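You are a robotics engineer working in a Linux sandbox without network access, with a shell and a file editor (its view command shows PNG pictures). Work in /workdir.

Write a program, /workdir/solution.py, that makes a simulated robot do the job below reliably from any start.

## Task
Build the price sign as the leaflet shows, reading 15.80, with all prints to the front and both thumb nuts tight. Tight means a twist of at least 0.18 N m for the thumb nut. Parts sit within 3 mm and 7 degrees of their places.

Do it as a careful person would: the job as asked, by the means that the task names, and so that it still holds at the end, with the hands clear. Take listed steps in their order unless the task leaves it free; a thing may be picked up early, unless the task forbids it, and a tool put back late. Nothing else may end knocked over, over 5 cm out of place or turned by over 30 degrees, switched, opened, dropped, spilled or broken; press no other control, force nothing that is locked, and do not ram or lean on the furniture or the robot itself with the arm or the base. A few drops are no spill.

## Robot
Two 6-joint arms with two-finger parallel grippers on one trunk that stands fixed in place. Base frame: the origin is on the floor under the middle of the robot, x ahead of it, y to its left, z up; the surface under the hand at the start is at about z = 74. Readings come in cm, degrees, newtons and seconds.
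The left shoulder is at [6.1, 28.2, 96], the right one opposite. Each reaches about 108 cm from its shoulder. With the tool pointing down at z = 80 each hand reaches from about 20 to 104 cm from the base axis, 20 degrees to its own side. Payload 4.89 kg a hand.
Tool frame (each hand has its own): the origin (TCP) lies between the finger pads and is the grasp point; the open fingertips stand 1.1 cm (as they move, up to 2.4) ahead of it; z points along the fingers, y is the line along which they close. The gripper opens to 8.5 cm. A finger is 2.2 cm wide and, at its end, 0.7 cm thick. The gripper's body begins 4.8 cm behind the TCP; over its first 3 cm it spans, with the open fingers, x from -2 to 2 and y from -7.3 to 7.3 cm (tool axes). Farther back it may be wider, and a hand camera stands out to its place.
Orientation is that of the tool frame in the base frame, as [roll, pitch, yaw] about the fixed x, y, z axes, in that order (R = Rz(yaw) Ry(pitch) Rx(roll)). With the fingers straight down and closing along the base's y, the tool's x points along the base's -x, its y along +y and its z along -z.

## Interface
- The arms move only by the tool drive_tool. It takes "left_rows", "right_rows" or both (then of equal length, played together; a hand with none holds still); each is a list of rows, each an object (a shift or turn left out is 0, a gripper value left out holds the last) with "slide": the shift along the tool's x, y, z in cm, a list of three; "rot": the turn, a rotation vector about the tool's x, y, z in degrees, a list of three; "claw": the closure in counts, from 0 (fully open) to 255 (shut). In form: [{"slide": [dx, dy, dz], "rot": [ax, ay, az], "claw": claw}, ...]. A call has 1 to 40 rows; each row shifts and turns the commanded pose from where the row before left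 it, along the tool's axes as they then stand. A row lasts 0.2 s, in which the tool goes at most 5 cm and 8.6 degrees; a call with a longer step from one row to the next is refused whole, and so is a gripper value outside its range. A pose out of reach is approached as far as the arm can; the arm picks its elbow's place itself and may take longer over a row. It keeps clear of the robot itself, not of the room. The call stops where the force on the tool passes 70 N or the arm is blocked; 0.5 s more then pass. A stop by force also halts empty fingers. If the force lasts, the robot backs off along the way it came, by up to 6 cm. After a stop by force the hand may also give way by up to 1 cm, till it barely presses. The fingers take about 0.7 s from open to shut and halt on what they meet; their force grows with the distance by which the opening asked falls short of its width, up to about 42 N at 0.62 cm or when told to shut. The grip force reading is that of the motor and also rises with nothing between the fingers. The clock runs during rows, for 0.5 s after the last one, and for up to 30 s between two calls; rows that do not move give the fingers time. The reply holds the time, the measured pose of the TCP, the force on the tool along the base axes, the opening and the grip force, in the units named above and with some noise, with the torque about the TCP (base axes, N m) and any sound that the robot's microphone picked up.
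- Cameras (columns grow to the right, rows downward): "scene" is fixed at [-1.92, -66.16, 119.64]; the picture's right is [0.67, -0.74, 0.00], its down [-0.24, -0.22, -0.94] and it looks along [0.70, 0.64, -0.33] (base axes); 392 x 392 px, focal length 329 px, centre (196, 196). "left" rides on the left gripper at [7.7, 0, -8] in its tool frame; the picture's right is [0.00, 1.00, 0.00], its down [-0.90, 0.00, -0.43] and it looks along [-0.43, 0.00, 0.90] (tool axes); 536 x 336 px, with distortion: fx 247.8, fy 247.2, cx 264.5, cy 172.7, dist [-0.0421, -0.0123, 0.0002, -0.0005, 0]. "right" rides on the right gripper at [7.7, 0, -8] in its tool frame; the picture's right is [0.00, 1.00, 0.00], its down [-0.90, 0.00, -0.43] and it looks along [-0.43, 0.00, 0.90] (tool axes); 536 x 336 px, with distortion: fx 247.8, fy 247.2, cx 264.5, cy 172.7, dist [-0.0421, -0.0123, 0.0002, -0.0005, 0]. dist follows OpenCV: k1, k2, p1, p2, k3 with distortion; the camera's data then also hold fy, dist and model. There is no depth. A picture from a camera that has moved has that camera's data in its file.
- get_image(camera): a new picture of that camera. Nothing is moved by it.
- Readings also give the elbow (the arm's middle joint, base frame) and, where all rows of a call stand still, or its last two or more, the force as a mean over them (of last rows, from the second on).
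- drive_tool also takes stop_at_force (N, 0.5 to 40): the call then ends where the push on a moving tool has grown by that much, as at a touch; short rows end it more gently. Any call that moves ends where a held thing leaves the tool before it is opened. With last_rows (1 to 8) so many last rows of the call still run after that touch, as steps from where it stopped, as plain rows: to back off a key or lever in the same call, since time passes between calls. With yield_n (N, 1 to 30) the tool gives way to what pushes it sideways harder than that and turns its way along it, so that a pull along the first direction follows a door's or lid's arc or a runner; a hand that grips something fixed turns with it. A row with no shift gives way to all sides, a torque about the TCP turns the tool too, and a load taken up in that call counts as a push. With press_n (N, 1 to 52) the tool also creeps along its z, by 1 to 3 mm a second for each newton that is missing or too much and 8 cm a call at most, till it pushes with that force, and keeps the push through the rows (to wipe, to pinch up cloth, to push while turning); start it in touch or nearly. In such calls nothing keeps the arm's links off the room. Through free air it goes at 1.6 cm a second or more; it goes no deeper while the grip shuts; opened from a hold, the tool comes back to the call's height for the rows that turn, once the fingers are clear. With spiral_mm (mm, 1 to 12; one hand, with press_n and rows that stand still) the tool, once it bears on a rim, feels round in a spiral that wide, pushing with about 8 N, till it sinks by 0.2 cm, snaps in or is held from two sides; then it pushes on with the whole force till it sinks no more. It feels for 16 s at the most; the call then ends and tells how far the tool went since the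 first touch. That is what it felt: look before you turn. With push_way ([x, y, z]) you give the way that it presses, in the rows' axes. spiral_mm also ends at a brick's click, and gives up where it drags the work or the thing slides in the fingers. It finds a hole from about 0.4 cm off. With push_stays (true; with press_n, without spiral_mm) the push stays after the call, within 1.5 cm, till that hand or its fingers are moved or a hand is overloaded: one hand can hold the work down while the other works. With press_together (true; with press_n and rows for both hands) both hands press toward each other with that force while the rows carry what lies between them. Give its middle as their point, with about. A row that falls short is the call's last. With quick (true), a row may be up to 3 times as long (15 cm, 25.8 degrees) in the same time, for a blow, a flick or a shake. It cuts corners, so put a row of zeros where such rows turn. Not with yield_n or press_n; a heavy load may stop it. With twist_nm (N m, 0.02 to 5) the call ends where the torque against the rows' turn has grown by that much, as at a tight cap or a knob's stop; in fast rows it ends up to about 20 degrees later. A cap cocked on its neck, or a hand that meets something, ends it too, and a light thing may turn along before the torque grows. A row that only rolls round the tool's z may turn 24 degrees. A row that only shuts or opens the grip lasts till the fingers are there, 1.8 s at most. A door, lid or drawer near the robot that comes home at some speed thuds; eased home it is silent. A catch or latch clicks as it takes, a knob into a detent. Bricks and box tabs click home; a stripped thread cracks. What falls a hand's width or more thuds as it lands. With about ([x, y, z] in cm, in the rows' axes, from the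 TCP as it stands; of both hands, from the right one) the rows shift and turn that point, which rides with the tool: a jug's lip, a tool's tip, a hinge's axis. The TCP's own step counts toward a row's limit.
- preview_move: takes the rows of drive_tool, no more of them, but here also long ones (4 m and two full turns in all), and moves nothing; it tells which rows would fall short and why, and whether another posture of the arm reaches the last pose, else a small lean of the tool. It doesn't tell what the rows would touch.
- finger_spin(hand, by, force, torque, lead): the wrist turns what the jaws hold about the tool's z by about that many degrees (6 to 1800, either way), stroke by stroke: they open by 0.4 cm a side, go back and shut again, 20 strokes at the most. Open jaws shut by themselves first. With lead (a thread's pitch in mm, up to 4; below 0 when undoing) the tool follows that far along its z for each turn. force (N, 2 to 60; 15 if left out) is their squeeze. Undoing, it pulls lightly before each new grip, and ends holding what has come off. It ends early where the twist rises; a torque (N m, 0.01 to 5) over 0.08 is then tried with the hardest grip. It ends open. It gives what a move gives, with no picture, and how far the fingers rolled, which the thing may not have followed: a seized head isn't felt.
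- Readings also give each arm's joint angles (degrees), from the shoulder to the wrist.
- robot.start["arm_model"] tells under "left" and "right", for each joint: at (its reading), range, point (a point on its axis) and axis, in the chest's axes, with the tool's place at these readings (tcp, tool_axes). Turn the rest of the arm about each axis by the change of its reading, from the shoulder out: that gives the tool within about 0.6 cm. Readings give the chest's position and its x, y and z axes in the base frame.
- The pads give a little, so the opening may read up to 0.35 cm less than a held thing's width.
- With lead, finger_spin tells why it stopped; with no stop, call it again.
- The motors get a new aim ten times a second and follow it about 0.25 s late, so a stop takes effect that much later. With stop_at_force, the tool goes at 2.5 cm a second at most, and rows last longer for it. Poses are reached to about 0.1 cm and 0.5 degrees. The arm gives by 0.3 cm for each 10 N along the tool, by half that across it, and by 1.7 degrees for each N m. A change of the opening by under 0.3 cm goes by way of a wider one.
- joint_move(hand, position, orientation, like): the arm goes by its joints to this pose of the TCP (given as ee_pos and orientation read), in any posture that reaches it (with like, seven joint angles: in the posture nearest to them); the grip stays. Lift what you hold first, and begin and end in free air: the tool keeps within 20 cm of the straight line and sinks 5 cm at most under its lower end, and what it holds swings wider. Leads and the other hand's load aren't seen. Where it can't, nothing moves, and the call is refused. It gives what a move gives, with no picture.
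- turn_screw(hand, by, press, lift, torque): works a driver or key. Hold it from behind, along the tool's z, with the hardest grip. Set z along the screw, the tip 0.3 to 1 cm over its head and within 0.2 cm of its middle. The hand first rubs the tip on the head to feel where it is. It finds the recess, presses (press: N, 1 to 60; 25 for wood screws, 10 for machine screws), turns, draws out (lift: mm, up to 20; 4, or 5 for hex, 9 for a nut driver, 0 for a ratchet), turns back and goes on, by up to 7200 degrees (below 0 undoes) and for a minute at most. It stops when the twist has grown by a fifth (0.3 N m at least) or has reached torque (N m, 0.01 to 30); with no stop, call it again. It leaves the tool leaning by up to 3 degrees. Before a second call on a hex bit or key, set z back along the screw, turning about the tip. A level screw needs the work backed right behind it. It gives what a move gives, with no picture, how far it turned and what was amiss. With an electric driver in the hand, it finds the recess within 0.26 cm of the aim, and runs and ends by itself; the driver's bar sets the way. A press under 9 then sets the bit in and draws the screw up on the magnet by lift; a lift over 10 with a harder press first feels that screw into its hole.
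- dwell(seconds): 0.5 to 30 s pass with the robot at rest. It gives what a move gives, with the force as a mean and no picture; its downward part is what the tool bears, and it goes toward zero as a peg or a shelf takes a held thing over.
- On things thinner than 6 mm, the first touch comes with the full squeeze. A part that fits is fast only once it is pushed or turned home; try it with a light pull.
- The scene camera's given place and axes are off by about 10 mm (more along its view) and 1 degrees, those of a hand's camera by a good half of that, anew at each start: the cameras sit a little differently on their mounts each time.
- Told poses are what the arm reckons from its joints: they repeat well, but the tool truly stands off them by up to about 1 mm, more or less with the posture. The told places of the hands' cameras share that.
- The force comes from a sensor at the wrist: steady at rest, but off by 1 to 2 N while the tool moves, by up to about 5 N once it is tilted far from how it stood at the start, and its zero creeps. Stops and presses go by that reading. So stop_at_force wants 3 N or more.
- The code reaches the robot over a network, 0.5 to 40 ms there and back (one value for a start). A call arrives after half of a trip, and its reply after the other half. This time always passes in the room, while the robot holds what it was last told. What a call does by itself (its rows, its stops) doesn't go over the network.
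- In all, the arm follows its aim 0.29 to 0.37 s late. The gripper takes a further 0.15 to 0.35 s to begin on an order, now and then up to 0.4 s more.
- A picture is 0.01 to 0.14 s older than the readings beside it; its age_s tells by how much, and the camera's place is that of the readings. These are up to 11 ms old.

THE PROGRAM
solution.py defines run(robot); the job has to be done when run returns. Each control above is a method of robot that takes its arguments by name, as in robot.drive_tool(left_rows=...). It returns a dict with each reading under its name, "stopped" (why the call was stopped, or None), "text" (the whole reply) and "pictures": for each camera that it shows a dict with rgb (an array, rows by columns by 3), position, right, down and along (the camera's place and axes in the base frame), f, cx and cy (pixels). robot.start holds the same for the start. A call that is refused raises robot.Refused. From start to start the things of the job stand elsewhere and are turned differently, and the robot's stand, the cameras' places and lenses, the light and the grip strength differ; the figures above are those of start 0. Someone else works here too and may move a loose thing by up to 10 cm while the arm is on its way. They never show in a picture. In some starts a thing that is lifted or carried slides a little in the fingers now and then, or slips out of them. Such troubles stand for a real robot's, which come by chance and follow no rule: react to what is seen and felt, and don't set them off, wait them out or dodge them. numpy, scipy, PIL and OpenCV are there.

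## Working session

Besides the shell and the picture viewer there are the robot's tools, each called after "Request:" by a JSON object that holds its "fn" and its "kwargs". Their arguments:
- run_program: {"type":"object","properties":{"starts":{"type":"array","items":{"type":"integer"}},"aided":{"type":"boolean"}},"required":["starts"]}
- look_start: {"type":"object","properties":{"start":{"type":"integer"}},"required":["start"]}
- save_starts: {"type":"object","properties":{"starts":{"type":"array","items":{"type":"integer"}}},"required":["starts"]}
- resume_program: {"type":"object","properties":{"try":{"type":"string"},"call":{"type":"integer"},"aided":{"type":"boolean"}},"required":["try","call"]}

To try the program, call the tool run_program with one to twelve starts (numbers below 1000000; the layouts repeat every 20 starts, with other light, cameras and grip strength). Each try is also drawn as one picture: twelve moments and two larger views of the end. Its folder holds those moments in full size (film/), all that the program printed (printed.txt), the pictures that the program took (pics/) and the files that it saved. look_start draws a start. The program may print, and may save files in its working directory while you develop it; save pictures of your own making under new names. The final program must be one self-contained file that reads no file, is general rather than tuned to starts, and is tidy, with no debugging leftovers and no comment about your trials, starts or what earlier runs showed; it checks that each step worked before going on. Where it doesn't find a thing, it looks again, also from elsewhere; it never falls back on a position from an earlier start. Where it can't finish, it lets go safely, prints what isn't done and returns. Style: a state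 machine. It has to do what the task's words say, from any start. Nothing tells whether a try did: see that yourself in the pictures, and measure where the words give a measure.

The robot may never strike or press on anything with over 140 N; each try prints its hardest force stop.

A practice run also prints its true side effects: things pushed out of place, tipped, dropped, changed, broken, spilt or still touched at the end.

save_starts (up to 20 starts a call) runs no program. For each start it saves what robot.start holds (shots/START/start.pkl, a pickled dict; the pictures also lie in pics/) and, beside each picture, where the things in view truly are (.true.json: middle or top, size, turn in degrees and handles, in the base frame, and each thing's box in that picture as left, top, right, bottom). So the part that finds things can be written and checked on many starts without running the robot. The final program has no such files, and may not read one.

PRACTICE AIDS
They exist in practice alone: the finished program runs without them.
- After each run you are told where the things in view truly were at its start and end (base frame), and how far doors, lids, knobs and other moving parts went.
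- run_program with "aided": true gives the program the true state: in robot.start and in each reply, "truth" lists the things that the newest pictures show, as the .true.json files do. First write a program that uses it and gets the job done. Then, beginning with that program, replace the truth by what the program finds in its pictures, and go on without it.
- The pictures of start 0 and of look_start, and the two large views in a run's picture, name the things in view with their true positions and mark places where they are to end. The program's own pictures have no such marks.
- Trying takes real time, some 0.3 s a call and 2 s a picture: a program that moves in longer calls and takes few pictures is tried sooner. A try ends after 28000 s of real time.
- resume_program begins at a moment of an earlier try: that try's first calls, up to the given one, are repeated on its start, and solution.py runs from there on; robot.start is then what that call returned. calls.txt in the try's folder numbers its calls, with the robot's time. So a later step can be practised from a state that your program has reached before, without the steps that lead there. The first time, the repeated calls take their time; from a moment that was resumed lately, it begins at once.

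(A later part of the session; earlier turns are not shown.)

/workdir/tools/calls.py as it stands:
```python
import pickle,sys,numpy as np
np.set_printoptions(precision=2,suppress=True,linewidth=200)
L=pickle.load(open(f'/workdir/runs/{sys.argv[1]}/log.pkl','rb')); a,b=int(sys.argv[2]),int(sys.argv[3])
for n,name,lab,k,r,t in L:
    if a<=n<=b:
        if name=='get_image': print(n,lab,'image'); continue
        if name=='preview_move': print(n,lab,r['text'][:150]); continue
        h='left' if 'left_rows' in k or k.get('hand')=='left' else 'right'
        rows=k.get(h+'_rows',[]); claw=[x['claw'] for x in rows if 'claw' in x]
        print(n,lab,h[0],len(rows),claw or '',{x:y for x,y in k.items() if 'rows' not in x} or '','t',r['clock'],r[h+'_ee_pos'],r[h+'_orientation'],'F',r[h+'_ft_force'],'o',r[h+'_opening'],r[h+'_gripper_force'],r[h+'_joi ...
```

Request:
{"fn": "run_program", "kwargs": {"starts": [180,182,183,184,186,196,198,199], "aided": true}}

```text
start 180: the program ran to its end; ended at 2226 s after 1205 calls; force stops 0; side effects: none; picture: runs/070_start180/film.png
truly, at the start (base frame, cm): sign base middle [70.8, -1.8, 76.2], turned -88.0 degrees; number one tile middle [55.7, 26.4, 78.3], turned -75.0 degrees; number five tile middle [73.9, 18.9, 78.3], turned -91.0 degrees; decimal point tile middle [57.5, 20.0, 78.3], turned -75.0 degrees; number eight tile middle [74.4, 38.6, 78.3], turned -91.0 degrees; number zero tile middle [54.0, 32.8, 78.3], turned -75.0 degrees; unit tile middle [74.3, 32.0, 78.3], turned -91.0 degrees; grooved post middle [65.4, -35.3, 84.0], turned -103.0 degrees; grooved post middle [63.9, -42.2, 84.0], turned 77.0 degrees; middle bar middle [54.1, -4.4, 74.7], turned 111.0 degrees; name board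 middle [84.3, -31.1, 78.4], turned -87.0 degrees; top rail middle [80.1, 5.6, 75.3], turned -88.0 degrees; offer star middle [86.4, 24.2, 79.2], turned -97.0 degrees; thumb nut middle [54.8, -20.9, 74.8], turned -142.0 degrees; thumb nut middle [76.8, -21.3, 74.8], turned -175.0 degrees; number six tile middle [52.2, 39.1, 78.3], turned -75.0 degrees
truly, at the end (base frame, cm): sign base middle [70.8, -1.8, 76.2], turned -88.0 degrees; number one tile middle [70.4, 8.1, 79.1], turned -88.0 degrees; number five tile middle [70.5, 4.0, 79.1], turned -88.0 degrees; decimal point tile middle [70.6, 0.8, 79.1], turned -88.0 degrees; number eight tile middle [70.8, -2.4, 79.1], turned -88.0 degrees; number zero tile middle [71.0, -6.5, 79.1], turned -88.0 degrees; unit tile middle [71.1, -11.0, 79.1], turned -88.0 degrees; grooved post middle [70.2, 11.5, 84.8], turned -89.0 degrees; grooved post middle [71.3, -15.1, 84.8], turned 90.0 degrees; middle bar middle [70.8, -1.8, 83.5], turned 92.0 degrees; name board middle [70.7, -1.8, 87.8], turned -87.0 degrees; top rail middle [70.7, -1.7, 92.9], turned -88.0 degrees; offer star middle [70.7, -1.8, 97.2], turned -88.0 degrees; thumb nut middle [71.3, -15.1, 93.6], turned -96.0 degrees; thumb nut middle [70.2, 11.5, 93.6], turned 102.0 degrees; number six tile middle [52.2, 39.1, 78.3], turned -75.0 degrees
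DROP 107 5
TRACED 126 5 at [63.5 25.9 74.4] tilt 90 False err [ 0.01  0.05 -0.  ] tilt 90
TRACED 157 5 at [ 47.  -36.   74.4] tilt 90 False err [ 0.01  0.02 -0.  ] tilt 90
TRACED 187 5 at [ 47.  -36.   77.5] tilt 0 True err [ 0.05 -0.01  0.02] tilt 0
HEARD 296 carry 0 ['heard: thud']
carry: the part slipped out of the fingers
TRACED 331 0 at [69.  -1.9 79.3] tilt 1 True err [-0.06  0.02 -0.18] tilt 0
TRACED 360 0 at [ 44.  -33.1  77.5] tilt 0 True err [ 0.   -0.01  0.02] tilt 0
HEARD 477 carry post ['heard: thud']
DROP 477 post
TRACED 496 post at [ 69.1 -23.5  83.2] tilt 0 True err [ 0.02 -0.04  0.  ] tilt 0
HEARD 616 carry board ['heard: thud']
DROP 616 board
examine: the board was not found
TRACED 720 board at [ 73.8 -12.5  79. ] tilt 155 False err [ 0.12  0.   -0.1 ] tilt 25
offer: the right arm has no free way to the other hand
HEARD 732 set_down board ['heard: thud']
set_down: the part slipped out of the fingers
TRACED 780 board at [49.1  3.2 74.2] tilt 90 False err [ 0.07  0.06 -0.01] tilt 90
rescue: the right arm was stopped: stopped in row 5 (right hand): the held thing left the tool; the commanded pose is now the measured one
set_down: the part slipped out of the fingers
TRACED 840 board at [50.3  3.9 74.2] tilt 90 False err [ 0.09  0.   -0.01] tilt 90
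TRACED 862 board at [ 64.1  10.1 104.8] tilt 179 True err [-0.09 -0.06 -0.24] tilt 180
TRACED 878 board at [ 63.9   0.1 104.7] tilt 1 True err [0.07 0.03 0.09] tilt 1
EVENT 896 carry board carried: board held err 0.06 0.04 -0.24 yaw -0.1 tilt 0 [97.6, 104.9] open 0.41
DROP 1085 star
TRACED 1101 star at [95.1 22.7 74.2] tilt 90 True err [0.01 0.   0.01] tilt 90
TRACED 1125 star at [ 64.1 -10.  105.4] tilt 3 True err [ 0.07 -0.01  0.02] tilt 2
The sign is built, and both nuts are tight.
step 14 calls 1205 pictures 244 real 1759 own 180 clock 2226.1

start 182: the program ran to its end; ended at 2106 s after 1169 calls; force stops 0; side effects: none; picture: runs/070_start182/film.png
truly, at the start (base frame, cm): sign base middle [59.4, -0.4, 76.2], turned -97.0 degrees; number one tile middle [57.3, 32.7, 78.3], turned -90.0 degrees; number five tile middle [64.9, 22.3, 78.3], turned -90.0 degrees; decimal point tile middle [57.2, 26.1, 78.3], turned -90.0 degrees; number eight tile middle [64.8, 42.1, 78.3], turned -90.0 degrees; number zero tile middle [57.3, 39.3, 78.3], turned -90.0 degrees; unit tile middle [64.9, 35.5, 78.3], turned -90.0 degrees; grooved post middle [57.4, -31.6, 84.0], turned -98.0 degrees; grooved post middle [56.5, -38.5, 84.0], turned 82.0 degrees; middle bar middle [47.1, -15.3, 74.7], turned -101.0 degrees; name board middle [80.7, -29.1, 78.4], turned -100.0 degrees; top rail middle [71.1, 0.4, 75.3], turned -94.0 degrees; offer star middle [83.0, 18.0, 79.2], turned -95.0 degrees; thumb nut middle [61.6, -22.4, 74.8], turned 124.0 degrees; thumb nut middle [78.9, -12.1, 74.8], turned 10.0 degrees; number six tile middle [57.3, 45.9, 78.3], turned -90.0 degrees
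truly, at the end (base frame, cm): sign base middle [59.4, -0.4, 76.2], turned -97.0 degrees; number one tile middle [60.6, 9.4, 79.1], turned -97.0 degrees; number five tile middle [60.0, 5.3, 79.1], turned -97.0 degrees; decimal point tile middle [59.6, 2.1, 79.1], turned -97.0 degrees; number eight tile middle [59.3, -1.0, 79.1], turned -97.0 degrees; number zero tile middle [58.7, -5.1, 79.1], turned -97.0 degrees; unit tile middle [58.3, -9.6, 79.1], turned -97.0 degrees; grooved post middle [61.0, 12.7, 84.8], turned -98.0 degrees; grooved post middle [57.8, -13.6, 84.8], turned 81.0 degrees; middle bar middle [59.4, -0.5, 83.5], turned -97.0 degrees; name board middle [59.4, -0.4, 87.8], turned -97.0 degrees; top rail middle [59.4, -0.4, 92.9], turned -97.0 degrees; offer star middle [59.4, -0.4, 97.2], turned -97.0 degrees; thumb nut middle [57.8, -13.6, 93.6], turned 124.0 degrees; thumb nut middle [61.0, 12.7, 93.6], turned 50.0 degrees; number six tile middle [57.3, 45.9, 78.3], turned -90.0 degrees
DROP 81 1
TRACED 100 1 at [60.  13.1 81.8] tilt 0 True err [-0.09 -0.05  0.07] tilt 0
DROP 151 5
TRACED 170 5 at [63.3  5.8 76.5] tilt 76 False err [ 0.   -0.04 -0.04] tilt 76
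EVENT 179 rescue 5 lifted: 1  err 0.08 -0.41 0.00 yaw -0.4 tilt 7 [75.6, 82.6] open 3.4
TRACED 198 5 at [44.1 15.  77.5] tilt 0 True err [-0.12 -0.09  0.  ] tilt 0
inspect: the 1 is askew
HEARD 530 carry board ['heard: thud']
DROP 530 board
examine: the board was not found
examine: the board was not found
examine: the board was not found
TRACED 754 board at [59.8 -2.7 81. ] tilt 168 False err [ 0.56  1.16 -0.28] tilt 7
EVENT 763 rescue board lifted: post  err -0.08 0.37 0.00 yaw -0.3 tilt 2 [75.6, 94.1] open 0.44
offer: the right arm has no free way to the other hand
TRACED 783 board at [43.4 -1.5 74.7] tilt 87 True err [-0.04 -0.1  -0.45] tilt 90
rescue: the fingers did not close on the board
TRACED 841 board at [47.8  3.7 74.5] tilt 89 True err [-0.08 -0.07 -0.31] tilt 90
rescue: the fingers did not close on the board
TRACED 899 board at [51.1  3.4 74.4] tilt 90 True err [-0.07 -0.06 -0.23] tilt 90
TRACED 916 board at [48.1 -1.8 74.2] tilt 90 True err [-0.09 -0.01 -0.03] tilt 90
TRACED 940 board at [ 64.   10.1 104.6] tilt 1 True err [-0.04 -0.07  0.04] tilt 0
EVENT 1139 grasp star lifted: star held err 0.00 0.01 -1.32 yaw -0.1 tilt 1 [76.4, 85.3] open 0.41
The sign is built, and both nuts are tight.
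step 14 calls 1169 pictures 250 real 1662 own 208 clock 2106.4

start 183: the program ran to its end; ended at 1377 s after 740 calls; force stops 0; side effects: none; picture: runs/070_start183/film.png
truly, at the start (base frame, cm): sign base middle [59.7, 0.3, 76.2], turned -91.0 degrees; number one tile middle [45.1, 28.6, 78.3], turned -91.0 degrees; number five tile middle [63.3, 24.3, 78.3], turned -85.0 degrees; decimal point tile middle [45.0, 22.0, 78.3], turned -91.0 degrees; number eight tile middle [61.7, 44.0, 78.3], turned -85.0 degrees; number zero tile middle [45.3, 35.2, 78.3], turned -91.0 degrees; unit tile middle [62.3, 37.5, 78.3], turned -85.0 degrees; grooved post middle [51.5, -34.4, 84.0], turned -102.0 degrees; grooved post middle [50.1, -41.3, 84.0], turned 78.0 degrees; middle bar middle [42.0, -15.7, 74.7], turned 43.0 degrees; name board middle [76.2, -34.2, 78.4], turned -101.0 degrees; top rail middle [76.4, 2.2, 75.3], turned 70.0 degrees; offer star middle [86.8, 24.9, 79.2], turned -105.0 degrees; thumb nut middle [58.8, -24.6, 74.8], turned -100.0 degrees; thumb nut middle [65.0, -22.8, 74.8], turned -45.0 degrees; number six tile middle [45.5, 41.8, 78.3], turned -91.0 degrees
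truly, at the end (base frame, cm): sign base middle [59.7, 0.3, 76.2], turned -91.0 degrees; number one tile middle [59.9, 10.2, 79.1], turned -91.0 degrees; number five tile middle [59.8, 6.1, 79.1], turned -92.0 degrees; decimal point tile middle [59.7, 2.9, 79.1], turned -91.0 degrees; number eight tile middle [59.7, -0.3, 79.1], turned -91.0 degrees; number zero tile middle [59.6, -4.4, 79.1], turned -91.0 degrees; unit tile middle [59.5, -8.9, 79.1], turned -91.0 degrees; grooved post middle [60.0, 13.6, 84.8], turned -93.0 degrees; grooved post middle [59.4, -12.9, 84.8], turned 87.0 degrees; middle bar middle [59.7, 0.3, 83.5], turned 89.0 degrees; name board middle [59.7, 0.3, 87.8], turned -91.0 degrees; top rail middle [59.7, 0.3, 92.9], turned 89.0 degrees; offer star middle [59.7, 0.3, 97.2], turned -91.0 degrees; thumb nut middle [59.4, -12.9, 93.6], turned -44.0 degrees; thumb nut middle [60.0, 13.6, 93.6], turned -1.0 degrees; number six tile middle [45.5, 41.8, 78.3], turned -91.0 degrees
calibrate: the close pictures of the base do not agree
HEARD 215 carry 8 ['heard: thud']
DROP 215 8
TRACED 234 8 at [58.  50.2 75.3] tilt 73 True err [-0.03  0.    0.06] tilt 73
TRACED 264 8 at [41.   6.  77.5] tilt 0 True err [0.   0.07 0.  ] tilt 0
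HEARD 371 carry post ['heard: thud']
DROP 371 post
TRACED 390 post at [57.4  0.3 84.8] tilt 0 True err [ 0.01 -0.04  0.03] tilt 0
The sign is built, and both nuts are tight.
step 14 calls 740 pictures 157 real 1088 own 44 clock 1376.7

start 184: the program ran to its end; ended at 1402 s after 759 calls; force stops 0; side effects: none; picture: runs/070_start184/film.png
truly, at the start (base frame, cm): sign base middle [46.4, -9.8, 76.2], turned 110.0 degrees; number one tile middle [65.3, 31.9, 78.3], turned -71.0 degrees; number five tile middle [80.2, 23.7, 78.3], turned -75.0 degrees; decimal point tile middle [67.4, 25.7, 78.3], turned -71.0 degrees; number eight tile middle [75.2, 42.8, 78.3], turned -75.0 degrees; number zero tile middle [63.2, 38.2, 78.3], turned -71.0 degrees; unit tile middle [76.9, 36.5, 78.3], turned -75.0 degrees; grooved post middle [70.6, -34.3, 84.0], turned -117.0 degrees; grooved post middle [67.4, -40.5, 84.0], turned 63.0 degrees; middle bar middle [61.7, 12.3, 74.7], turned 167.0 degrees; name board middle [90.1, -29.9, 78.4], turned -83.0 degrees; top rail middle [79.2, 2.6, 75.3], turned -167.0 degrees; offer star middle [88.4, 26.9, 79.2], turned -76.0 degrees; thumb nut middle [69.9, -7.8, 74.8], turned -25.0 degrees; thumb nut middle [71.3, -14.4, 74.8], turned -53.0 degrees; number six tile middle [61.1, 44.4, 78.3], turned -71.0 degrees
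truly, at the end (base frame, cm): sign base middle [46.4, -9.8, 76.2], turned 110.0 degrees; number one tile middle [49.8, -19.1, 79.1], turned 110.0 degrees; number five tile middle [48.4, -15.3, 79.1], turned 109.0 degrees; decimal point tile middle [47.3, -12.3, 79.1], turned 110.0 degrees; number eight tile middle [46.2, -9.3, 79.1], turned 110.0 degrees; number zero tile middle [44.8, -5.4, 79.1], turned 110.0 degrees; unit tile middle [43.2, -1.2, 79.1], turned 110.0 degrees; grooved post middle [50.9, -22.3, 84.8], turned 108.0 degrees; grooved post middle [41.8, 2.7, 84.8], turned -72.0 degrees; middle bar middle [46.3, -9.8, 83.5], turned 110.0 degrees; name board middle [46.4, -9.8, 87.8], turned 110.0 degrees; top rail middle [46.3, -9.9, 92.9], turned 110.0 degrees; offer star middle [46.3, -9.9, 97.2], turned 110.0 degrees; thumb nut middle [41.8, 2.7, 93.6], turned 49.0 degrees; thumb nut middle [50.9, -22.3, 93.6], turned -165.0 degrees
inventory: not found: leaflet
inventory: not found: leaflet
DROP 259 unit
TRACED 278 unit at [76.9 36.3 78.2] tilt 0 True err [0.07 0.02 0.08] tilt 0
HEARD 331 carry post ['heard: thud']
DROP 331 post
TRACED 350 post at [ 55.5 -25.3  83.2] tilt 0 True err [0.06 0.03 0.  ] tilt 0
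HEARD 428 carry bar ['heard: thud']
DROP 428 bar
TRACED 447 bar at [61.8 12.3 74.8] tilt 2 True err [ 0.02 -0.   -0.14] tilt 0
carry: the base is not where it was
The sign is built, and both nuts are tight.
step 14 calls 759 pictures 158 real 1209 own 59 clock 1402.0

start 186: the program ran to its end; ended at 2378 s after 1385 calls; force stops 0; side effects: ps bar was dropped, not set down; ps rail was dropped, not set down; picture: runs/070_start186/film.png
truly, at the start (base frame, cm): sign base middle [63.0, 4.1, 76.2], turned -82.0 degrees; number one tile middle [44.9, 34.4, 78.3], turned -115.0 degrees; number five tile middle [59.7, 29.5, 78.3], turned -106.0 degrees; decimal point tile middle [42.1, 28.5, 78.3], turned -115.0 degrees; number eight tile middle [65.2, 48.5, 78.3], turned -106.0 degrees; number zero tile middle [47.7, 40.4, 78.3], turned -115.0 degrees; unit tile middle [63.4, 42.2, 78.3], turned -106.0 degrees; grooved post middle [39.2, -19.5, 84.0], turned -84.0 degrees; grooved post middle [39.9, -26.5, 84.0], turned 96.0 degrees; middle bar middle [43.8, 3.9, 74.7], turned 138.0 degrees; name board middle [73.2, -31.0, 78.4], turned -105.0 degrees; top rail middle [76.1, 12.4, 75.3], turned -83.0 degrees; offer star middle [76.7, 36.5, 79.2], turned -57.0 degrees; thumb nut middle [55.8, -22.5, 74.8], turned 48.0 degrees; thumb nut middle [56.5, -16.7, 74.8], turned -71.0 degrees; number three tile middle [61.6, 35.8, 78.3], turned -106.0 degrees
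truly, at the end (base frame, cm): sign base middle [63.0, 4.1, 76.2], turned -82.0 degrees; number one tile middle [61.5, 13.9, 79.1], turned -82.0 degrees; number five tile middle [62.1, 9.8, 79.1], turned -82.0 degrees; decimal point tile middle [62.6, 6.7, 79.1], turned -82.0 degrees; number eight tile middle [63.1, 3.5, 79.1], turned -82.0 degrees; number zero tile middle [63.6, -0.6, 79.1], turned -82.0 degrees; unit tile middle [64.4, -5.0, 79.1], turned -82.0 degrees; grooved post middle [61.1, 17.2, 84.8], turned -82.0 degrees; grooved post middle [64.9, -9.0, 84.8], turned 98.0 degrees; middle bar middle [63.0, 4.1, 83.5], turned 98.0 degrees; name board middle [63.0, 4.1, 87.8], turned -82.0 degrees; top rail middle [63.1, 4.1, 92.9], turned 98.0 degrees; offer star middle [76.7, 36.5, 79.2], turned -57.0 degrees; thumb nut middle [55.8, -22.5, 74.8], turned 48.0 degrees; thumb nut middle [46.6, 7.1, 75.2], turned -59.0 degrees; number six tile middle [50.5, 46.4, 78.3], turned -115.0 degrees
7 yaw -0.3 tilt 0 [85.8, 92.8] open 0.88
inspect: the 8 is askew
inspect: the 8 is askew
inspect: the 8 is askew
inspect: the 8 is askew
HEARD 398 carry post ['heard: thud']
DROP 398 post
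TRACED 417 post at [38.3  1.5 75.7] tilt 86 True err [-0.05 -0.09  0.2 ] tilt 85
TRACED 447 post at [41.  -6.1 83.2] tilt 0 True err [0.   0.04 0.  ] tilt 0
HEARD 526 carry bar ['heard: thud']
DROP 526 bar
TRACED 545 bar at [43.9  3.8 74.6] tilt 0 True err [0.05 0.02 0.06] tilt 0
DROP 676 board
TRACED 705 board at [73.9  7.5 74.9] tilt 100 False err [ 0.07 -0.03 -0.03] tilt 99
EVENT 716 rescue board lifted: rail  err 0.05 1.61 0.00 yaw 1.8 tilt 0 [74.0, 76.6] open 7.21
TRACED 786 board at [ 47.9  10.  104.6] tilt 1 True err [0.06 0.05 0.03] tilt 1
HEARD 872 carry rail ['heard: thud']
DROP 872 rail
TRACED 891 rail at [69.2  7.7 75.3] tilt 0 True err [0.04 0.05 0.03] tilt 0
TRACED 923 rail at [40.9  6.1 75.3] tilt 0 True err [0.02 0.05 0.03] tilt 0
grasp: the left arm was stopped: stopped in row 6 (left hand): the force on the tool changed by as much as was asked; the commanded pose now lies on the row's line, as far along as the tool got
TRACED 951 rail at [39.  14.1 75.3] tilt 0 True err [0.1  0.   0.03] tilt 0
HEARD 964 carry rail ['heard: thud']
carry: the part slipped out of the fingers
examine: the rail was not found
TRACED 1050 rail at [41.3  7.5 75.4] tilt 176 True err [-0.06  0.05 -0.09] tilt 180
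TRACED 1085 rail at [40.5 -0.7 75.2] tilt 90 True err [-0.01  0.    0.01] tilt 90
TRACED 1121 rail at [41.6 -6.9 75.3] tilt 0 True err [-0.06 -0.02  0.03] tilt 0
HEARD 1175 carry nut ['heard: thud']
DROP 1175 nut
examine: the right arm has no free way to [ 33. -48. 112.]
examine: the right arm has no free way to [ 33. -48. 112.]
examine: the right arm has no free way to [ 33. -48. 112.]
examine: the right arm has no free way to [ 33. -48. 112.]
examine: the right arm has no free way to [ 33. -48. 112.]
examine: the right arm has no free way to [ 33. -48. 112.]
examine: the right arm has no free way to [ 33. -48. 112.]
examine: the right arm has no free way to [ 33. -48. 112.]
examine: the right arm has no free way to [ 33. -48. 112.]
examine: the right arm has no free way to [ 33. -48. 112.]
examine: the right arm has no free way to [ 33. -48. 112.]
examine: the right arm has no free way to [ 33. -48. 112.]
examine: the right arm has no free way to [ 33. -48. 112.]
Not done; still to be fitted: nut, nut, star
step 11 calls 1385 pictures 254 real 2513 own 1013 clock 2377.8

start 196: the program ran to its end; ended at 2325 s after 1390 calls; force stops 0; side effects: none; picture: runs/070_start196/film.png
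truly, at the start (base frame, cm): sign base middle [63.5, 4.0, 76.2], turned -92.0 degrees; number one tile middle [38.9, 27.9, 78.3], turned -111.0 degrees; number five tile middle [60.8, 27.9, 78.3], turned -87.0 degrees; decimal point tile middle [36.6, 21.8, 78.3], turned -111.0 degrees; number eight tile middle [59.8, 47.6, 78.3], turned -87.0 degrees; number zero tile middle [41.2, 34.1, 78.3], turned -111.0 degrees; unit tile middle [60.2, 41.0, 78.3], turned -87.0 degrees; grooved post middle [48.6, -26.3, 84.0], turned -95.0 degrees; grooved post middle [48.0, -33.3, 84.0], turned 85.0 degrees; middle bar middle [43.3, 2.8, 74.7], turned 27.0 degrees; name board middle [66.6, -29.0, 78.4], turned -83.0 degrees; top rail middle [73.4, 10.5, 75.3], turned 94.0 degrees; offer star middle [74.1, 31.9, 79.2], turned -104.0 degrees; thumb nut middle [37.0, -7.7, 74.8], turned 57.0 degrees; thumb nut middle [47.2, -19.4, 74.8], turned 47.0 degrees; number three tile middle [60.5, 34.4, 78.3], turned -87.0 degrees
truly, at the end (base frame, cm): sign base middle [63.5, 4.0, 76.2], turned -92.0 degrees; number one tile middle [63.9, 13.9, 79.1], turned -92.0 degrees; number five tile middle [63.7, 9.7, 79.1], turned -93.0 degrees; decimal point tile middle [63.5, 6.5, 79.1], turned -92.0 degrees; number eight tile middle [63.4, 3.3, 79.1], turned -92.0 degrees; number zero tile middle [63.2, -0.8, 79.1], turned -92.0 degrees; unit tile middle [63.1, -5.2, 79.1], turned -92.0 degrees; grooved post middle [64.0, 17.2, 84.8], turned -94.0 degrees; grooved post middle [63.0, -9.3, 84.8], turned 86.0 degrees; middle bar middle [63.5, 4.0, 83.5], turned 88.0 degrees; name board middle [63.5, 4.0, 87.8], turned -92.0 degrees; top rail middle [63.4, 4.0, 92.9], turned 88.0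 degrees; offer star middle [63.4, 4.0, 97.2], turned -92.0 degrees; thumb nut middle [64.0, 17.2, 93.6], turned 105.0 degrees; thumb nut middle [63.0, -9.3, 93.6], turned -2.0 degrees; number six tile middle [43.6, 40.3, 78.3], turned -111.0 degrees
HEARD 81 carry 1 ['heard: thud']
carry: the part slipped out of the fingers
TRACED 100 1 at [68.6 13.1 76. ] tilt 114 True err [ 0.08  0.   -0.1 ] tilt 114
TRACED 128 1 at [50.1 21.  74.4] tilt 90 True err [-0.04 -0.06 -0.  ] tilt 90
TRACED 164 1 at [50.  21.  77.5] tilt 0 True err [ 0.02 -0.01  0.02] tilt 0
HEARD 212 carry 5 ['heard: thud']
DROP 212 5
TRACED 231 5 at [60.2 29.3 76.4] tilt 90 True err [ 0.09 -0.   -0.02] tilt 90
TRACED 267 5 at [50.1 21.  77.5] tilt 0 True err [ 0.04 -0.07  0.02] tilt 0
HEARD 314 carry . ['heard: thud']
DROP 314 .
TRACED 333 . at [45.2 11.3 74.6] tilt 91 False err [ 0.02  0.03 -0.16] tilt 91
HEARD 344 set_down . ['heard: thud']
set_down: the part slipped out of the fingers
TRACED 363 . at [45.7 19.7 74.4] tilt 90 False err [ 0.03 -0.04 -0.  ] tilt 91
TRACED 395 . at [49.9 20.8 77.5] tilt 0 True err [0.04 0.01 0.02] tilt 0
EVENT 474 carry 0 carried: 0 held err 0.07 -0.03 -0.50 yaw -0.3 tilt 0 [85.8, 92.8] open 0.87
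EVENT 479 insert 0 inserted: 0 held err 0.10 -0.00 -0.48 yaw 0.2 tilt 0 [75.6, 82.6] open 0.87
HEARD 502 carry unit ['heard: thud']
carry: the part slipped out of the fingers
TRACED 521 unit at [62.  12.9 79.1] tilt 0 True err [ 0.05 -0.02  0.04] tilt 0
TRACED 550 unit at [50.  21.  77.5] tilt 0 True err [-0.  0.  0.] tilt 0
HEARD 657 carry bar ['heard: thud']
DROP 657 bar
TRACED 676 bar at [50.   3.5 74.6] tilt 0 True err [ 0.01 -0.08  0.06] tilt 0
HEARD 785 carry board ['heard: thud']
DROP 785 board
TRACED 804 board at [ 60.5 -23.8  75.7] tilt 101 False err [ 0.03  0.03 -0.09] tilt 100
TRACED 896 board at [ 47.9 -10.  104.5] tilt 1 True err [ 0.01 -0.13 -0.05] tilt 1
HEARD 907 part_hands board ['the right upper arm leant on something, up to 4 N']
HEARD 908 part_hands board ['the right upper arm leant on something, up to 5 N']
HEARD 910 part_hands board ['the right upper arm leant on something, up to 5 N']
EVENT 914 carry board carried: board held err -0.47 0.01 -0.13 yaw -0.3 tilt 17 [94.0, 108.2] open 0.42
insert: the board does not go in
HEARD 1232 carry nut ['heard: thud']
DROP 1232 nut
TRACED 1253 nut at [52.8 33.5 74.8] tilt 180 True err [ 0.03 -0.06 -0.  ] tilt 180
TRACED 1283 nut at [45.   7.5 74.8] tilt 0 True err [ 0.04 -0.07  0.  ] tilt 0
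The sign is built, and both nuts are tight.
step 14 calls 1390 pictures 230 real 1750 own 117 clock 2324.7

start 198: the program ran to its end; ended at 1734 s after 902 calls; force stops 0; side effects: none; picture: runs/070_start198/film.png
truly, at the start (base frame, cm): sign base middle [55.8, 0.8, 76.2], turned -97.0 degrees; number one tile middle [36.7, 24.8, 78.3], turned -90.0 degrees; number five tile middle [61.9, 30.0, 78.3], turned -96.0 degrees; decimal point tile middle [36.6, 18.2, 78.3], turned -90.0 degrees; number eight tile middle [63.9, 49.7, 78.3], turned -96.0 degrees; number zero tile middle [36.7, 31.4, 78.3], turned -90.0 degrees; unit tile middle [63.3, 43.1, 78.3], turned -96.0 degrees; grooved post middle [41.1, -30.2, 84.0], turned -114.0 degrees; grooved post middle [38.3, -36.6, 84.0], turned 66.0 degrees; middle bar middle [38.2, -8.5, 74.7], turned -89.0 degrees; name board middle [70.6, -19.3, 78.4], turned -114.0 degrees; top rail middle [71.3, 8.2, 75.3], turned -115.0 degrees; offer star middle [72.7, 31.4, 79.2], turned -109.0 degrees; thumb nut middle [45.4, -13.2, 74.8], turned 164.0 degrees; thumb nut middle [46.4, -18.8, 74.8], turned 150.0 degrees; number three tile middle [62.6, 36.6, 78.3], turned -96.0 degrees
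truly, at the end (base frame, cm): sign base middle [55.8, 0.8, 76.2], turned -97.0 degrees; number one tile middle [57.0, 10.5, 79.1], turned -97.0 degrees; number five tile middle [56.4, 6.5, 79.1], turned -97.0 degrees; decimal point tile middle [56.1, 3.3, 79.1], turned -97.0 degrees; number eight tile middle [55.7, 0.2, 79.1], turned -97.0 degrees; number zero tile middle [55.2, -3.9, 79.1], turned -97.0 degrees; unit tile middle [54.8, -8.4, 79.1], turned -97.0 degrees; grooved post middle [57.4, 13.9, 84.8], turned -98.0 degrees; grooved post middle [54.3, -12.4, 84.8], turned 82.0 degrees; middle bar middle [55.8, 0.8, 83.5], turned -96.0 degrees; name board middle [55.8, 0.8, 87.8], turned -97.0 degrees; top rail middle [55.9, 0.8, 92.9], turned -97.0 degrees; offer star middle [55.9, 0.8, 97.2], turned -97.0 degrees; thumb nut middle [57.4, 13.9, 93.6], turned 102.0 degrees; thumb nut middle [54.3, -12.3, 93.6], turned 167.0 degrees; number six tile middle [36.7, 38.0, 78.3], turned -90.0 degrees
DROP 167 8
TRACED 186 8 at [54.9 -5.8 78.3] tilt 90 True err [-0.05  0.04  0.18] tilt 90
TRACED 217 8 at [ 53.1 -35.8  77.5] tilt 0 True err [-0.03 -0.01  0.02] tilt 0
HEARD 388 carry bar ['heard: thud']
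DROP 388 bar
TRACED 407 bar at [38.3 -8.6 74.6] tilt 0 True err [ 0.02 -0.01  0.06] tilt 0
HEARD 561 carry rail ['heard: thud']
DROP 561 rail
TRACED 580 rail at [68.1  8.9 75.2] tilt 90 True err [-0.02  0.01  0.01] tilt 90
TRACED 611 rail at [58.9 22.3 75.3] tilt 0 True err [ 0.01 -0.02  0.03] tilt 0
HEARD 667 carry nut ['heard: thud']
DROP 667 nut
TRACED 696 nut at [67.2 13.8 74.8] tilt 180 True err [ 0.    0.05 -0.  ] tilt 180
TRACED 730 nut at [71.   3.  75.1] tilt 88 True err [-0.02 -0.03  0.12] tilt 90
TRACED 762 nut at [71.   3.1 74.8] tilt 0 True err [0.01 0.05 0.  ] tilt 0
EVENT 824 approach nut above: nut  err -2.95 7.59 0.00 yaw 0.0 tilt 0 [74.0, 75.6] open 4.92
approach: the nut is not where it was
The sign is built, and both nuts are tight.
step 14 calls 902 pictures 179 real 1421 own 93 clock 1734.3

start 199: the program ran to its end; ended at 1952 s after 1064 calls; force stops 0; side effects: none; picture: runs/070_start199/film.png
truly, at the start (base frame, cm): sign base middle [60.3, 0.9, 76.2], turned -87.0 degrees; number one tile middle [49.9, 30.3, 78.3], turned -114.0 degrees; number five tile middle [65.7, 22.5, 78.3], turned -85.0 degrees; decimal point tile middle [47.3, 24.3, 78.3], turned -114.0 degrees; number eight tile middle [63.8, 42.2, 78.3], turned -85.0 degrees; number zero tile middle [52.6, 36.4, 78.3], turned -114.0 degrees; unit tile middle [64.5, 35.6, 78.3], turned -85.0 degrees; grooved post middle [55.2, -38.0, 84.0], turned -116.0 degrees; grooved post middle [52.1, -44.2, 84.0], turned 64.0 degrees; middle bar middle [37.5, -8.4, 74.7], turned -17.0 degrees; name board middle [73.7, -33.9, 78.4], turned -97.0 degrees; top rail middle [72.0, -0.7, 75.3], turned -95.0 degrees; offer star middle [73.3, 31.6, 79.2],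 turned -105.0 degrees; thumb nut middle [35.3, -22.6, 74.8], turned 26.0 degrees; thumb nut middle [41.8, -20.2, 74.8], turned -69.0 degrees; number six tile middle [55.2, 42.4, 78.3], turned -114.0 degrees
truly, at the end (base frame, cm): sign base middle [60.3, 0.9, 76.2], turned -87.0 degrees; number one tile middle [59.8, 10.8, 79.1], turned -87.0 degrees; number five tile middle [60.0, 6.8, 79.1], turned -88.0 degrees; decimal point tile middle [60.2, 3.5, 79.1], turned -87.0 degrees; number eight tile middle [60.3, 0.3, 79.1], turned -87.0 degrees; number zero tile middle [60.5, -3.8, 79.1], turned -87.0 degrees; unit tile middle [60.8, -8.3, 79.1], turned -87.0 degrees; grooved post middle [59.6, 14.2, 84.8], turned -89.0 degrees; grooved post middle [61.0, -12.3, 84.8], turned 91.0 degrees; middle bar middle [60.3, 0.9, 83.5], turned 93.0 degrees; name board middle [60.3, 1.0, 87.8], turned -87.0 degrees; top rail middle [60.4, 1.0, 92.9], turned -87.0 degrees; offer star middle [60.4, 1.0, 97.2], turned -87.0 degrees; thumb nut middle [61.0, -12.3, 93.6], turned -18.0 degrees; thumb nut middle [59.6, 14.2, 93.6], turned -9.0 degrees; number six tile middle [55.2, 42.4, 78.3], turned -114.0 degrees
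HEARD 108 carry 5 ['heard: thud']
DROP 108 5
TRACED 127 5 at [61.7 19.  76.4] tilt 105 True err [-0.06  0.01  0.15] tilt 106
TRACED 164 5 at [41.1  8.9 77.5] tilt 0 True err [-0.04  0.02  0.  ] tilt 0
DROP 239 8
TRACED 264 8 at [62.2  5.3 77.5] tilt 91 False err [-0.19  0.01 -0.16] tilt 90
TRACED 296 8 at [43.8  5.9 75.7] tilt 90 True err [-0.1   0.06  0.02] tilt 90
TRACED 328 8 at [41.   6.  77.5] tilt 0 True err [-0.04 -0.03  0.02] tilt 0
HEARD 413 carry unit ['heard: thud']
DROP 413 unit
TRACED 432 unit at [70.1 37.3 75.6] tilt 73 True err [-0.05  0.03  0.04] tilt 72
TRACED 462 unit at [41.1  6.  74.4] tilt 90 True err [-0.04 -0.02 -0.  ] tilt 90
TRACED 495 unit at [41.   6.  77.5] tilt 0 True err [-0.06  0.05  0.02] tilt 0
DROP 744 rail
TRACED 763 rail at [71.9 -0.7 75.4] tilt 9 True err [ 0.06  0.04 -0.06] tilt 0
TRACED 791 rail at [41.  -0.  75.3] tilt 0 True err [0.06 0.   0.03] tilt 0
grasp: the right arm was stopped: stopped in row 5 (right hand): the force on the tool changed by as much as was asked; the commanded pose now lies on the row's line, as far along as the tool got
TRACED 819 rail at [39.7 -5.1 75.3] tilt 0 True err [-0.   -0.02  0.03] tilt 0
HEARD 908 carry nut ['heard: thud, thud']
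DROP 908 nut
TRACED 937 nut at [ 59.7 -24.   74.8] tilt 180 True err [ 0.08  0.05 -0.  ] tilt 180
TRACED 967 nut at [ 44.  -24.1  75.1] tilt 89 True err [0.03 0.01 0.06] tilt 90
TRACED 995 nut at [ 44.  -24.1  74.8] tilt 0 True err [-0.02 -0.03  0.  ] tilt 0
The sign is built, and both nuts are tight.
step 14 calls 1064 pictures 212 real 1488 own 105 clock 1952.1
```

```bash
cd /workdir; grep -v -e "^    trace" runs/070_start186/notes.txt | awk '/DROP nut/{f=1} f' | cut -c1-200 | head -40; ls runs/070_start186/state_examine_1[12]*; python3 tools/calls.py 070_start186 1175 1215 j | cut -c1-220
```

```text
    DROP nut
[1175] 1713s recover nut
    leads [46.64  7.22 75.27  0.59] [44.18 30.03 78.03  0.32] [44.96 27.23 83.04  0.07] [81.67 29.47 86.48 -0.08] [81.99 29.75 86.71 -0.08] [84.14 30.32 84.69 -0.1 ] [ 60.65  13.89 102.81   0.58]
[1184] 1722s examine nut
    PREVIEW right hand would fall short: row 1 (row 1: joint 3 at its end (1 is at the shoulder); short by 0.6 cm and 0.0 degrees; another posture of the arm reaches the la
    PREVIEW right hand would fall short: row 1 (row 1: joint 3 at its end (1 is at the shoulder); short by 0.6 cm and 0.0 degrees; another posture of the arm reaches the la
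    PREVIEW right hand would fall short: row 1 (row 1: joint 3 at its end (1 is at the shoulder); short by 0.6 cm and 0.0 degrees; another posture of the arm reaches the la
    SETBACK examine the right arm has no free way to [ 33. -48. 112.]
[1188] 1726s withdraw nut
[1191] 1766s choose nut
[1191] 1766s recover nut
    leads [46.71  7.09 75.27  0.62] [43.85 34.76 77.35  0.04] [82.59 25.49 85.19  0.04] [45.67 29.28 84.09 -0.01] [81.29 25.33 86.79 -0.06] [79.48 27.79 86.82 -0.13] [ 60.65  13.89 102.81   0.58]
[1200] 1773s examine nut
    PREVIEW right hand would fall short: row 1 (row 1: joint 3 at its end (1 is at the shoulder); short by 0.6 cm and 0.0 degrees; another posture of the arm reaches the la
    PREVIEW right hand would fall short: row 1 (row 1: joint 3 at its end (1 is at the shoulder); short by 0.6 cm and 0.0 degrees; another posture of the arm reaches the la
    PREVIEW right hand would fall short: row 1 (row 1: joint 3 at its end (1 is at the shoulder); short by 0.6 cm and 0.0 degrees; another posture of the arm reaches the la
    SETBACK examine the right arm has no free way to [ 33. -48. 112.]
[1204] 1776s withdraw nut
[1207] 1817s choose nut
[1207] 1817s recover nut
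    leads [46.64  7.16 75.27  0.61] [44.37 26.89 83.65  0.3 ] [43.23 32.34 77.24  0.17] [82.54 25.41 86.54 -0.  ] [77.75 28.7  89.62 -0.06] [77.45 29.69 89.4  -0.12] [ 60.65  13.89 102.81   0.58]
[1216] 1823s examine nut
    PREVIEW right hand would fall short: row 1 (row 1: joint 3 at its end (1 is at the shoulder); short by 0.6 cm and 0.0 degrees; another posture of the arm reaches the la
    PREVIEW right hand would fall short: row 1 (row 1: joint 3 at its end (1 is at the shoulder); short by 0.6 cm and 0.0 degrees; another posture of the arm reaches the la
    PREVIEW right hand would fall short: row 1 (row 1: joint 3 at its end (1 is at the shoulder); short by 0.6 cm and 0.0 degrees; another posture of the arm reaches the la
    SETBACK examine the right arm has no free way to [ 33. -48. 112.]
[1220] 1827s withdraw nut
[1223] 1867s choose nut
[1223] 1867s recover nut
    leads [46.73  7.12 75.27  0.62] [45.29 27.13 84.12  0.14] [79.78 28.62 88.03 -0.11] [77.23 28.44 89.98 -0.12] [83.76 29.43 84.44 -0.13] [80.7  28.94 87.26 -0.14] [ 60.65  13.89 102.81   0.58]
[1232] 1874s examine nut
    PREVIEW right hand would fall short: row 1 (row 1: joint 3 at its end (1 is at the shoulder); short by 0.7 cm and 0.0 degrees; another posture of the arm reaches the la
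    PREVIEW right hand would fall short: row 1 (row 1: joint 3 at its end (1 is at the shoulder); short by 0.7 cm and 0.0 degrees; another posture of the arm reaches the la
    PREVIEW right hand would fall short: row 1 (row 1: joint 3 at its end (1 is at the shoulder); short by 0.7 cm and 0.0 degrees; another posture of the arm reaches the la
    SETBACK examine the right arm has no free way to [ 33. -48. 112.]
[1236] 1877s withdraw nut
[1239] 1918s choose nut
[1239] 1918s recover nut
    leads [46.54  7.17 75.54  0.63] [45.31 28.44 82.36  0.13] [76.92 28.26 90.38 -0.1 ] [83.03 30.51 85.73 -0.13] [80.63 30.21 87.51 -0.13] [80.08 29.01 87.84 -0.15] [ 60.65  13.89 102.81   0.58]
[1248] 1924s examine nut
runs/070_start186/state_examine_1111.pkl
runs/070_start186/state_examine_1184.pkl
runs/070_start186/state_examine_1200.pkl
runs/070_start186/state_examine_1216.pkl
runs/070_start186/state_examine_1232.pkl
runs/070_start186/state_examine_1248.pkl
runs/070_start186/state_examine_1264.pkl
runs/070_start186/state_examine_1280.pkl
runs/070_start186/state_examine_1296.pkl
1175 carry nut r 18 [133]  t 1712.9 [60.64, 13.92, 104.69] [-179.8, 0.2, -86.8] F [0.4, -0.9, -0.5] o 4.11 0.1 [35.8, 40.7, 0.0, 48.3, 89.3, 90.0, -57.5] 
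1176 recover nut r 1  {'stop_at_force': 30} t 1713.8 [60.63, 13.93, 105.2] [-179.8, 0.3, -86.8] F [0.7, -0.7, -0.2] o 4.11 0.1 [35.8, 40.7, 0.0, 47.7, 88.7, 89.9, -57.4] 
1177 recover nut r 1  {'stop_at_force': 30} t 1714.8 [60.62, 13.94, 106.01] [-179.8, 0.3, -86.8] F [1.3, -0.8, -0.3] o 4.11 0.0 [35.8, 40.7, 0.0, 46.5, 87.5, 89.9, -57.4] 
1178 recover nut r 1 [1]  t 1716.5 [60.62, 13.93, 106.02] [-179.8, 0.3, -86.8] F [1.8, -0.6, -0.4] o 8.43 0.1 [35.8, 40.7, 0.0, 46.5, 87.5, 89.9, -57.4] 
1179 recover nut every row is in reach
1180 recover nut r 14   t 1720.0 [54.09, 5.01, 101.99] [180.0, -0.1, 170.1] F [2.0, 0.0, -0.5] o 8.43 0.0 [32.8, 24.5, 0.0, 77.9, 102.4, 89.9, 42.7] 
1181 recover nut image
1182 recover nut every row is in reach
1183 recover nut r 7   t 1722.2 [61.62, 22.1, 102.16] [179.7, -3.1, -169.5] F [1.4, -1.1, 0.3] o 8.43 0.0 [39.5, 59.8, 0.0, 16.2, 73.5, 88.3, 28.9] 
1184 recover nut image
1185 examine nut r 1 [1]  t 1725.6 [61.64, 22.09, 102.16] [179.7, -3.1, -169.5] F [1.5, -0.9, 0.3] o 8.43 0.1 [39.4, 59.8, 0.0, 16.3, 73.5, 88.2, 29.0] 
1186 examine nut right hand would fall short: row 1 (row 1: joint 3 at its end (1 is at the shoulder); short by 0.6 cm and 0.0 degrees; another posture of the arm reac
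1187 examine nut right hand would fall short: row 1 (row 1: joint 3 at its end (1 is at the shoulder); short by 0.6 cm and 0.0 degrees; another posture of the arm reac
1188 examine nut right hand would fall short: row 1 (row 1: joint 3 at its end (1 is at the shoulder); short by 0.6 cm and 0.0 degrees; another posture of the arm reac
1189 withdraw nut r 1 [0]  t 1756.9 [61.64, 22.09, 102.16] [179.7, -3.1, -169.5] F [1.7, -0.8, -0.7] o 8.43 0.1 [39.4, 59.8, 0.0, 16.3, 73.5, 88.2, 29.0] 
1190 withdraw nut r 8  {'stop_at_force': 15} t 1761.9 [55.14, 14.51, 106.09] [179.7, -3.1, -169.6] F [1.7, -0.2, -0.4] o 8.43 0.0 [38.1, 36.8, 0.0, 52.2, 86.4, 88.3, 27.7] 
1191 withdraw nut r 6  {'stop_at_force': 15} t 1765.8 [55.11, 14.51, 113.98] [179.7, -3.1, -169.6] F [1.0, -0.7, -0.5] o 8.43 0.0 [38.1, 38.8, 0.0, 37.2, 73.4, 88.3, 27.7] 
1192 recover nut r 1  {'stop_at_force': 30} t 1766.8 [55.1, 14.52, 114.55] [179.7, -3.1, -169.6] F [1.0, -0.8, -0.7] o 8.43 0.0 [38.1, 39.1, 0.0, 35.8, 72.3, 88.3, 27.7] 
1193 recover nut r 1  {'stop_at_force': 30} t 1767.7 [55.1, 14.52, 114.56] [179.7, -3.1, -169.6] F [1.0, -0.5, -0.5] o 8.43 0.1 [38.1, 39.1, 0.0, 35.7, 72.2, 88.3, 27.7] 
1194 recover nut r 1 [1]  t 1768.5 [55.1, 14.52, 114.57] [179.7, -3.1, -169.6] F [1.4, -0.7, -0.9] o 8.43 0.1 [38.1, 39.1, 0.0, 35.7, 72.2, 88.3, 27.7] 
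1195 recover nut every row is in reach
1196 recover nut r 6   t 1770.5 [54.13, 5.05, 102.04] [-180.0, -0.1, 170.2] F [0.7, -0.5, 0.1] o 8.43 0.0 [32.8, 24.6, 0.0, 77.8, 102.3, 90.0, 42.7] 
1197 recover nut image
1198 recover nut every row is in reach
1199 recover nut r 7   t 1772.7 [61.6, 22.07, 102.14] [-180.0, -3.2, -169.7] F [1.7, -1.7, -0.6] o 8.43 0.0 [39.5, 60.2, 0.0, 15.6, 72.9, 88.4, 29.2] 
1200 recover nut image
1201 examine nut r 1 [1]  t 1776.3 [61.61, 22.06, 102.15] [-180.0, -3.2, -169.7] F [1.1, -1.2, -0.2] o 8.43 0.1 [39.5, 60.1, 0.0, 15.6, 73.0, 88.4, 29.2] 
1202 examine nut right hand would fall short: row 1 (row 1: joint 3 at its end (1 is at the shoulder); short by 0.6 cm and 0.0 degrees; another posture of the arm reac
1203 examine nut right hand would fall short: row 1 (row 1: joint 3 at its end (1 is at the shoulder); short by 0.6 cm and 0.0 degrees; another posture of the arm reac
1204 examine nut right hand would fall short: row 1 (row 1: joint 3 at its end (1 is at the shoulder); short by 0.6 cm and 0.0 degrees; another posture of the arm reac
1205 withdraw nut r 1 [0]  t 1807.7 [61.61, 22.06, 102.15] [-180.0, -3.2, -169.7] F [1.8, -1.5, 0.1] o 8.43 0.0 [39.5, 60.1, 0.0, 15.6, 73.0, 88.4, 29.2] 
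1206 withdraw nut r 8  {'stop_at_force': 15} t 1812.7 [55.15, 14.52, 106.03] [-180.0, -3.2, -169.7] F [1.0, -0.5, -0.2] o 8.43 0.0 [38.2, 37.0, 0.0, 51.9, 86.1, 88.5, 27.9] 
1207 withdraw nut r 6  {'stop_at_force': 15} t 1816.6 [55.15, 14.55, 114.06] [-180.0, -3.2, -169.7] F [0.8, -0.2, -0.3] o 8.43 0.0 [38.2, 39.1, 0.0, 36.4, 72.7, 88.5, 27.9] 
1208 recover nut r 1  {'stop_at_force': 30} t 1817.5 [55.11, 14.54, 114.47] [-180.0, -3.3, -169.7] F [0.5, -0.6, -0.1] o 8.43 0.1 [38.2, 39.4, 0.0, 35.4, 71.9, 88.5, 27.9] 
1209 recover nut r 1  {'stop_at_force': 30} t 1818.4 [55.14, 14.53, 114.54] [-180.0, -3.2, -169.7] F [0.5, -0.6, -0.7] o 8.43 0.2 [38.2, 39.4, 0.0, 35.2, 71.8, 88.5, 27.9] 
1210 recover nut r 1 [1]  t 1819.3 [55.14, 14.53, 114.54] [-180.0, -3.2, -169.7] F [0.9, -0.5, -0.9] o 8.43 0.1 [38.2, 39.4, 0.0, 35.2, 71.8, 88.5, 27.9] 
1211 recover nut every row is in reach
1212 recover nut r 6   t 1821.2 [54.07, 5.03, 101.98] [-179.9, -0.2, 170.4] F [0.0, -0.1, -0.7] o 8.43 0.0 [32.8, 24.6, 0.0, 77.8, 102.2, 89.9, 42.5] 
1213 recover nut image
1214 recover nut every row is in reach
1215 recover nut r 7   t 1823.4 [61.63, 22.08, 102.11] [-179.7, -3.1, -169.8] F [0.9, -1.1, -0.3] o 8.43 0.1 [39.6, 60.3, 0.0, 15.4, 72.8, 88.7, 29.3] 
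```

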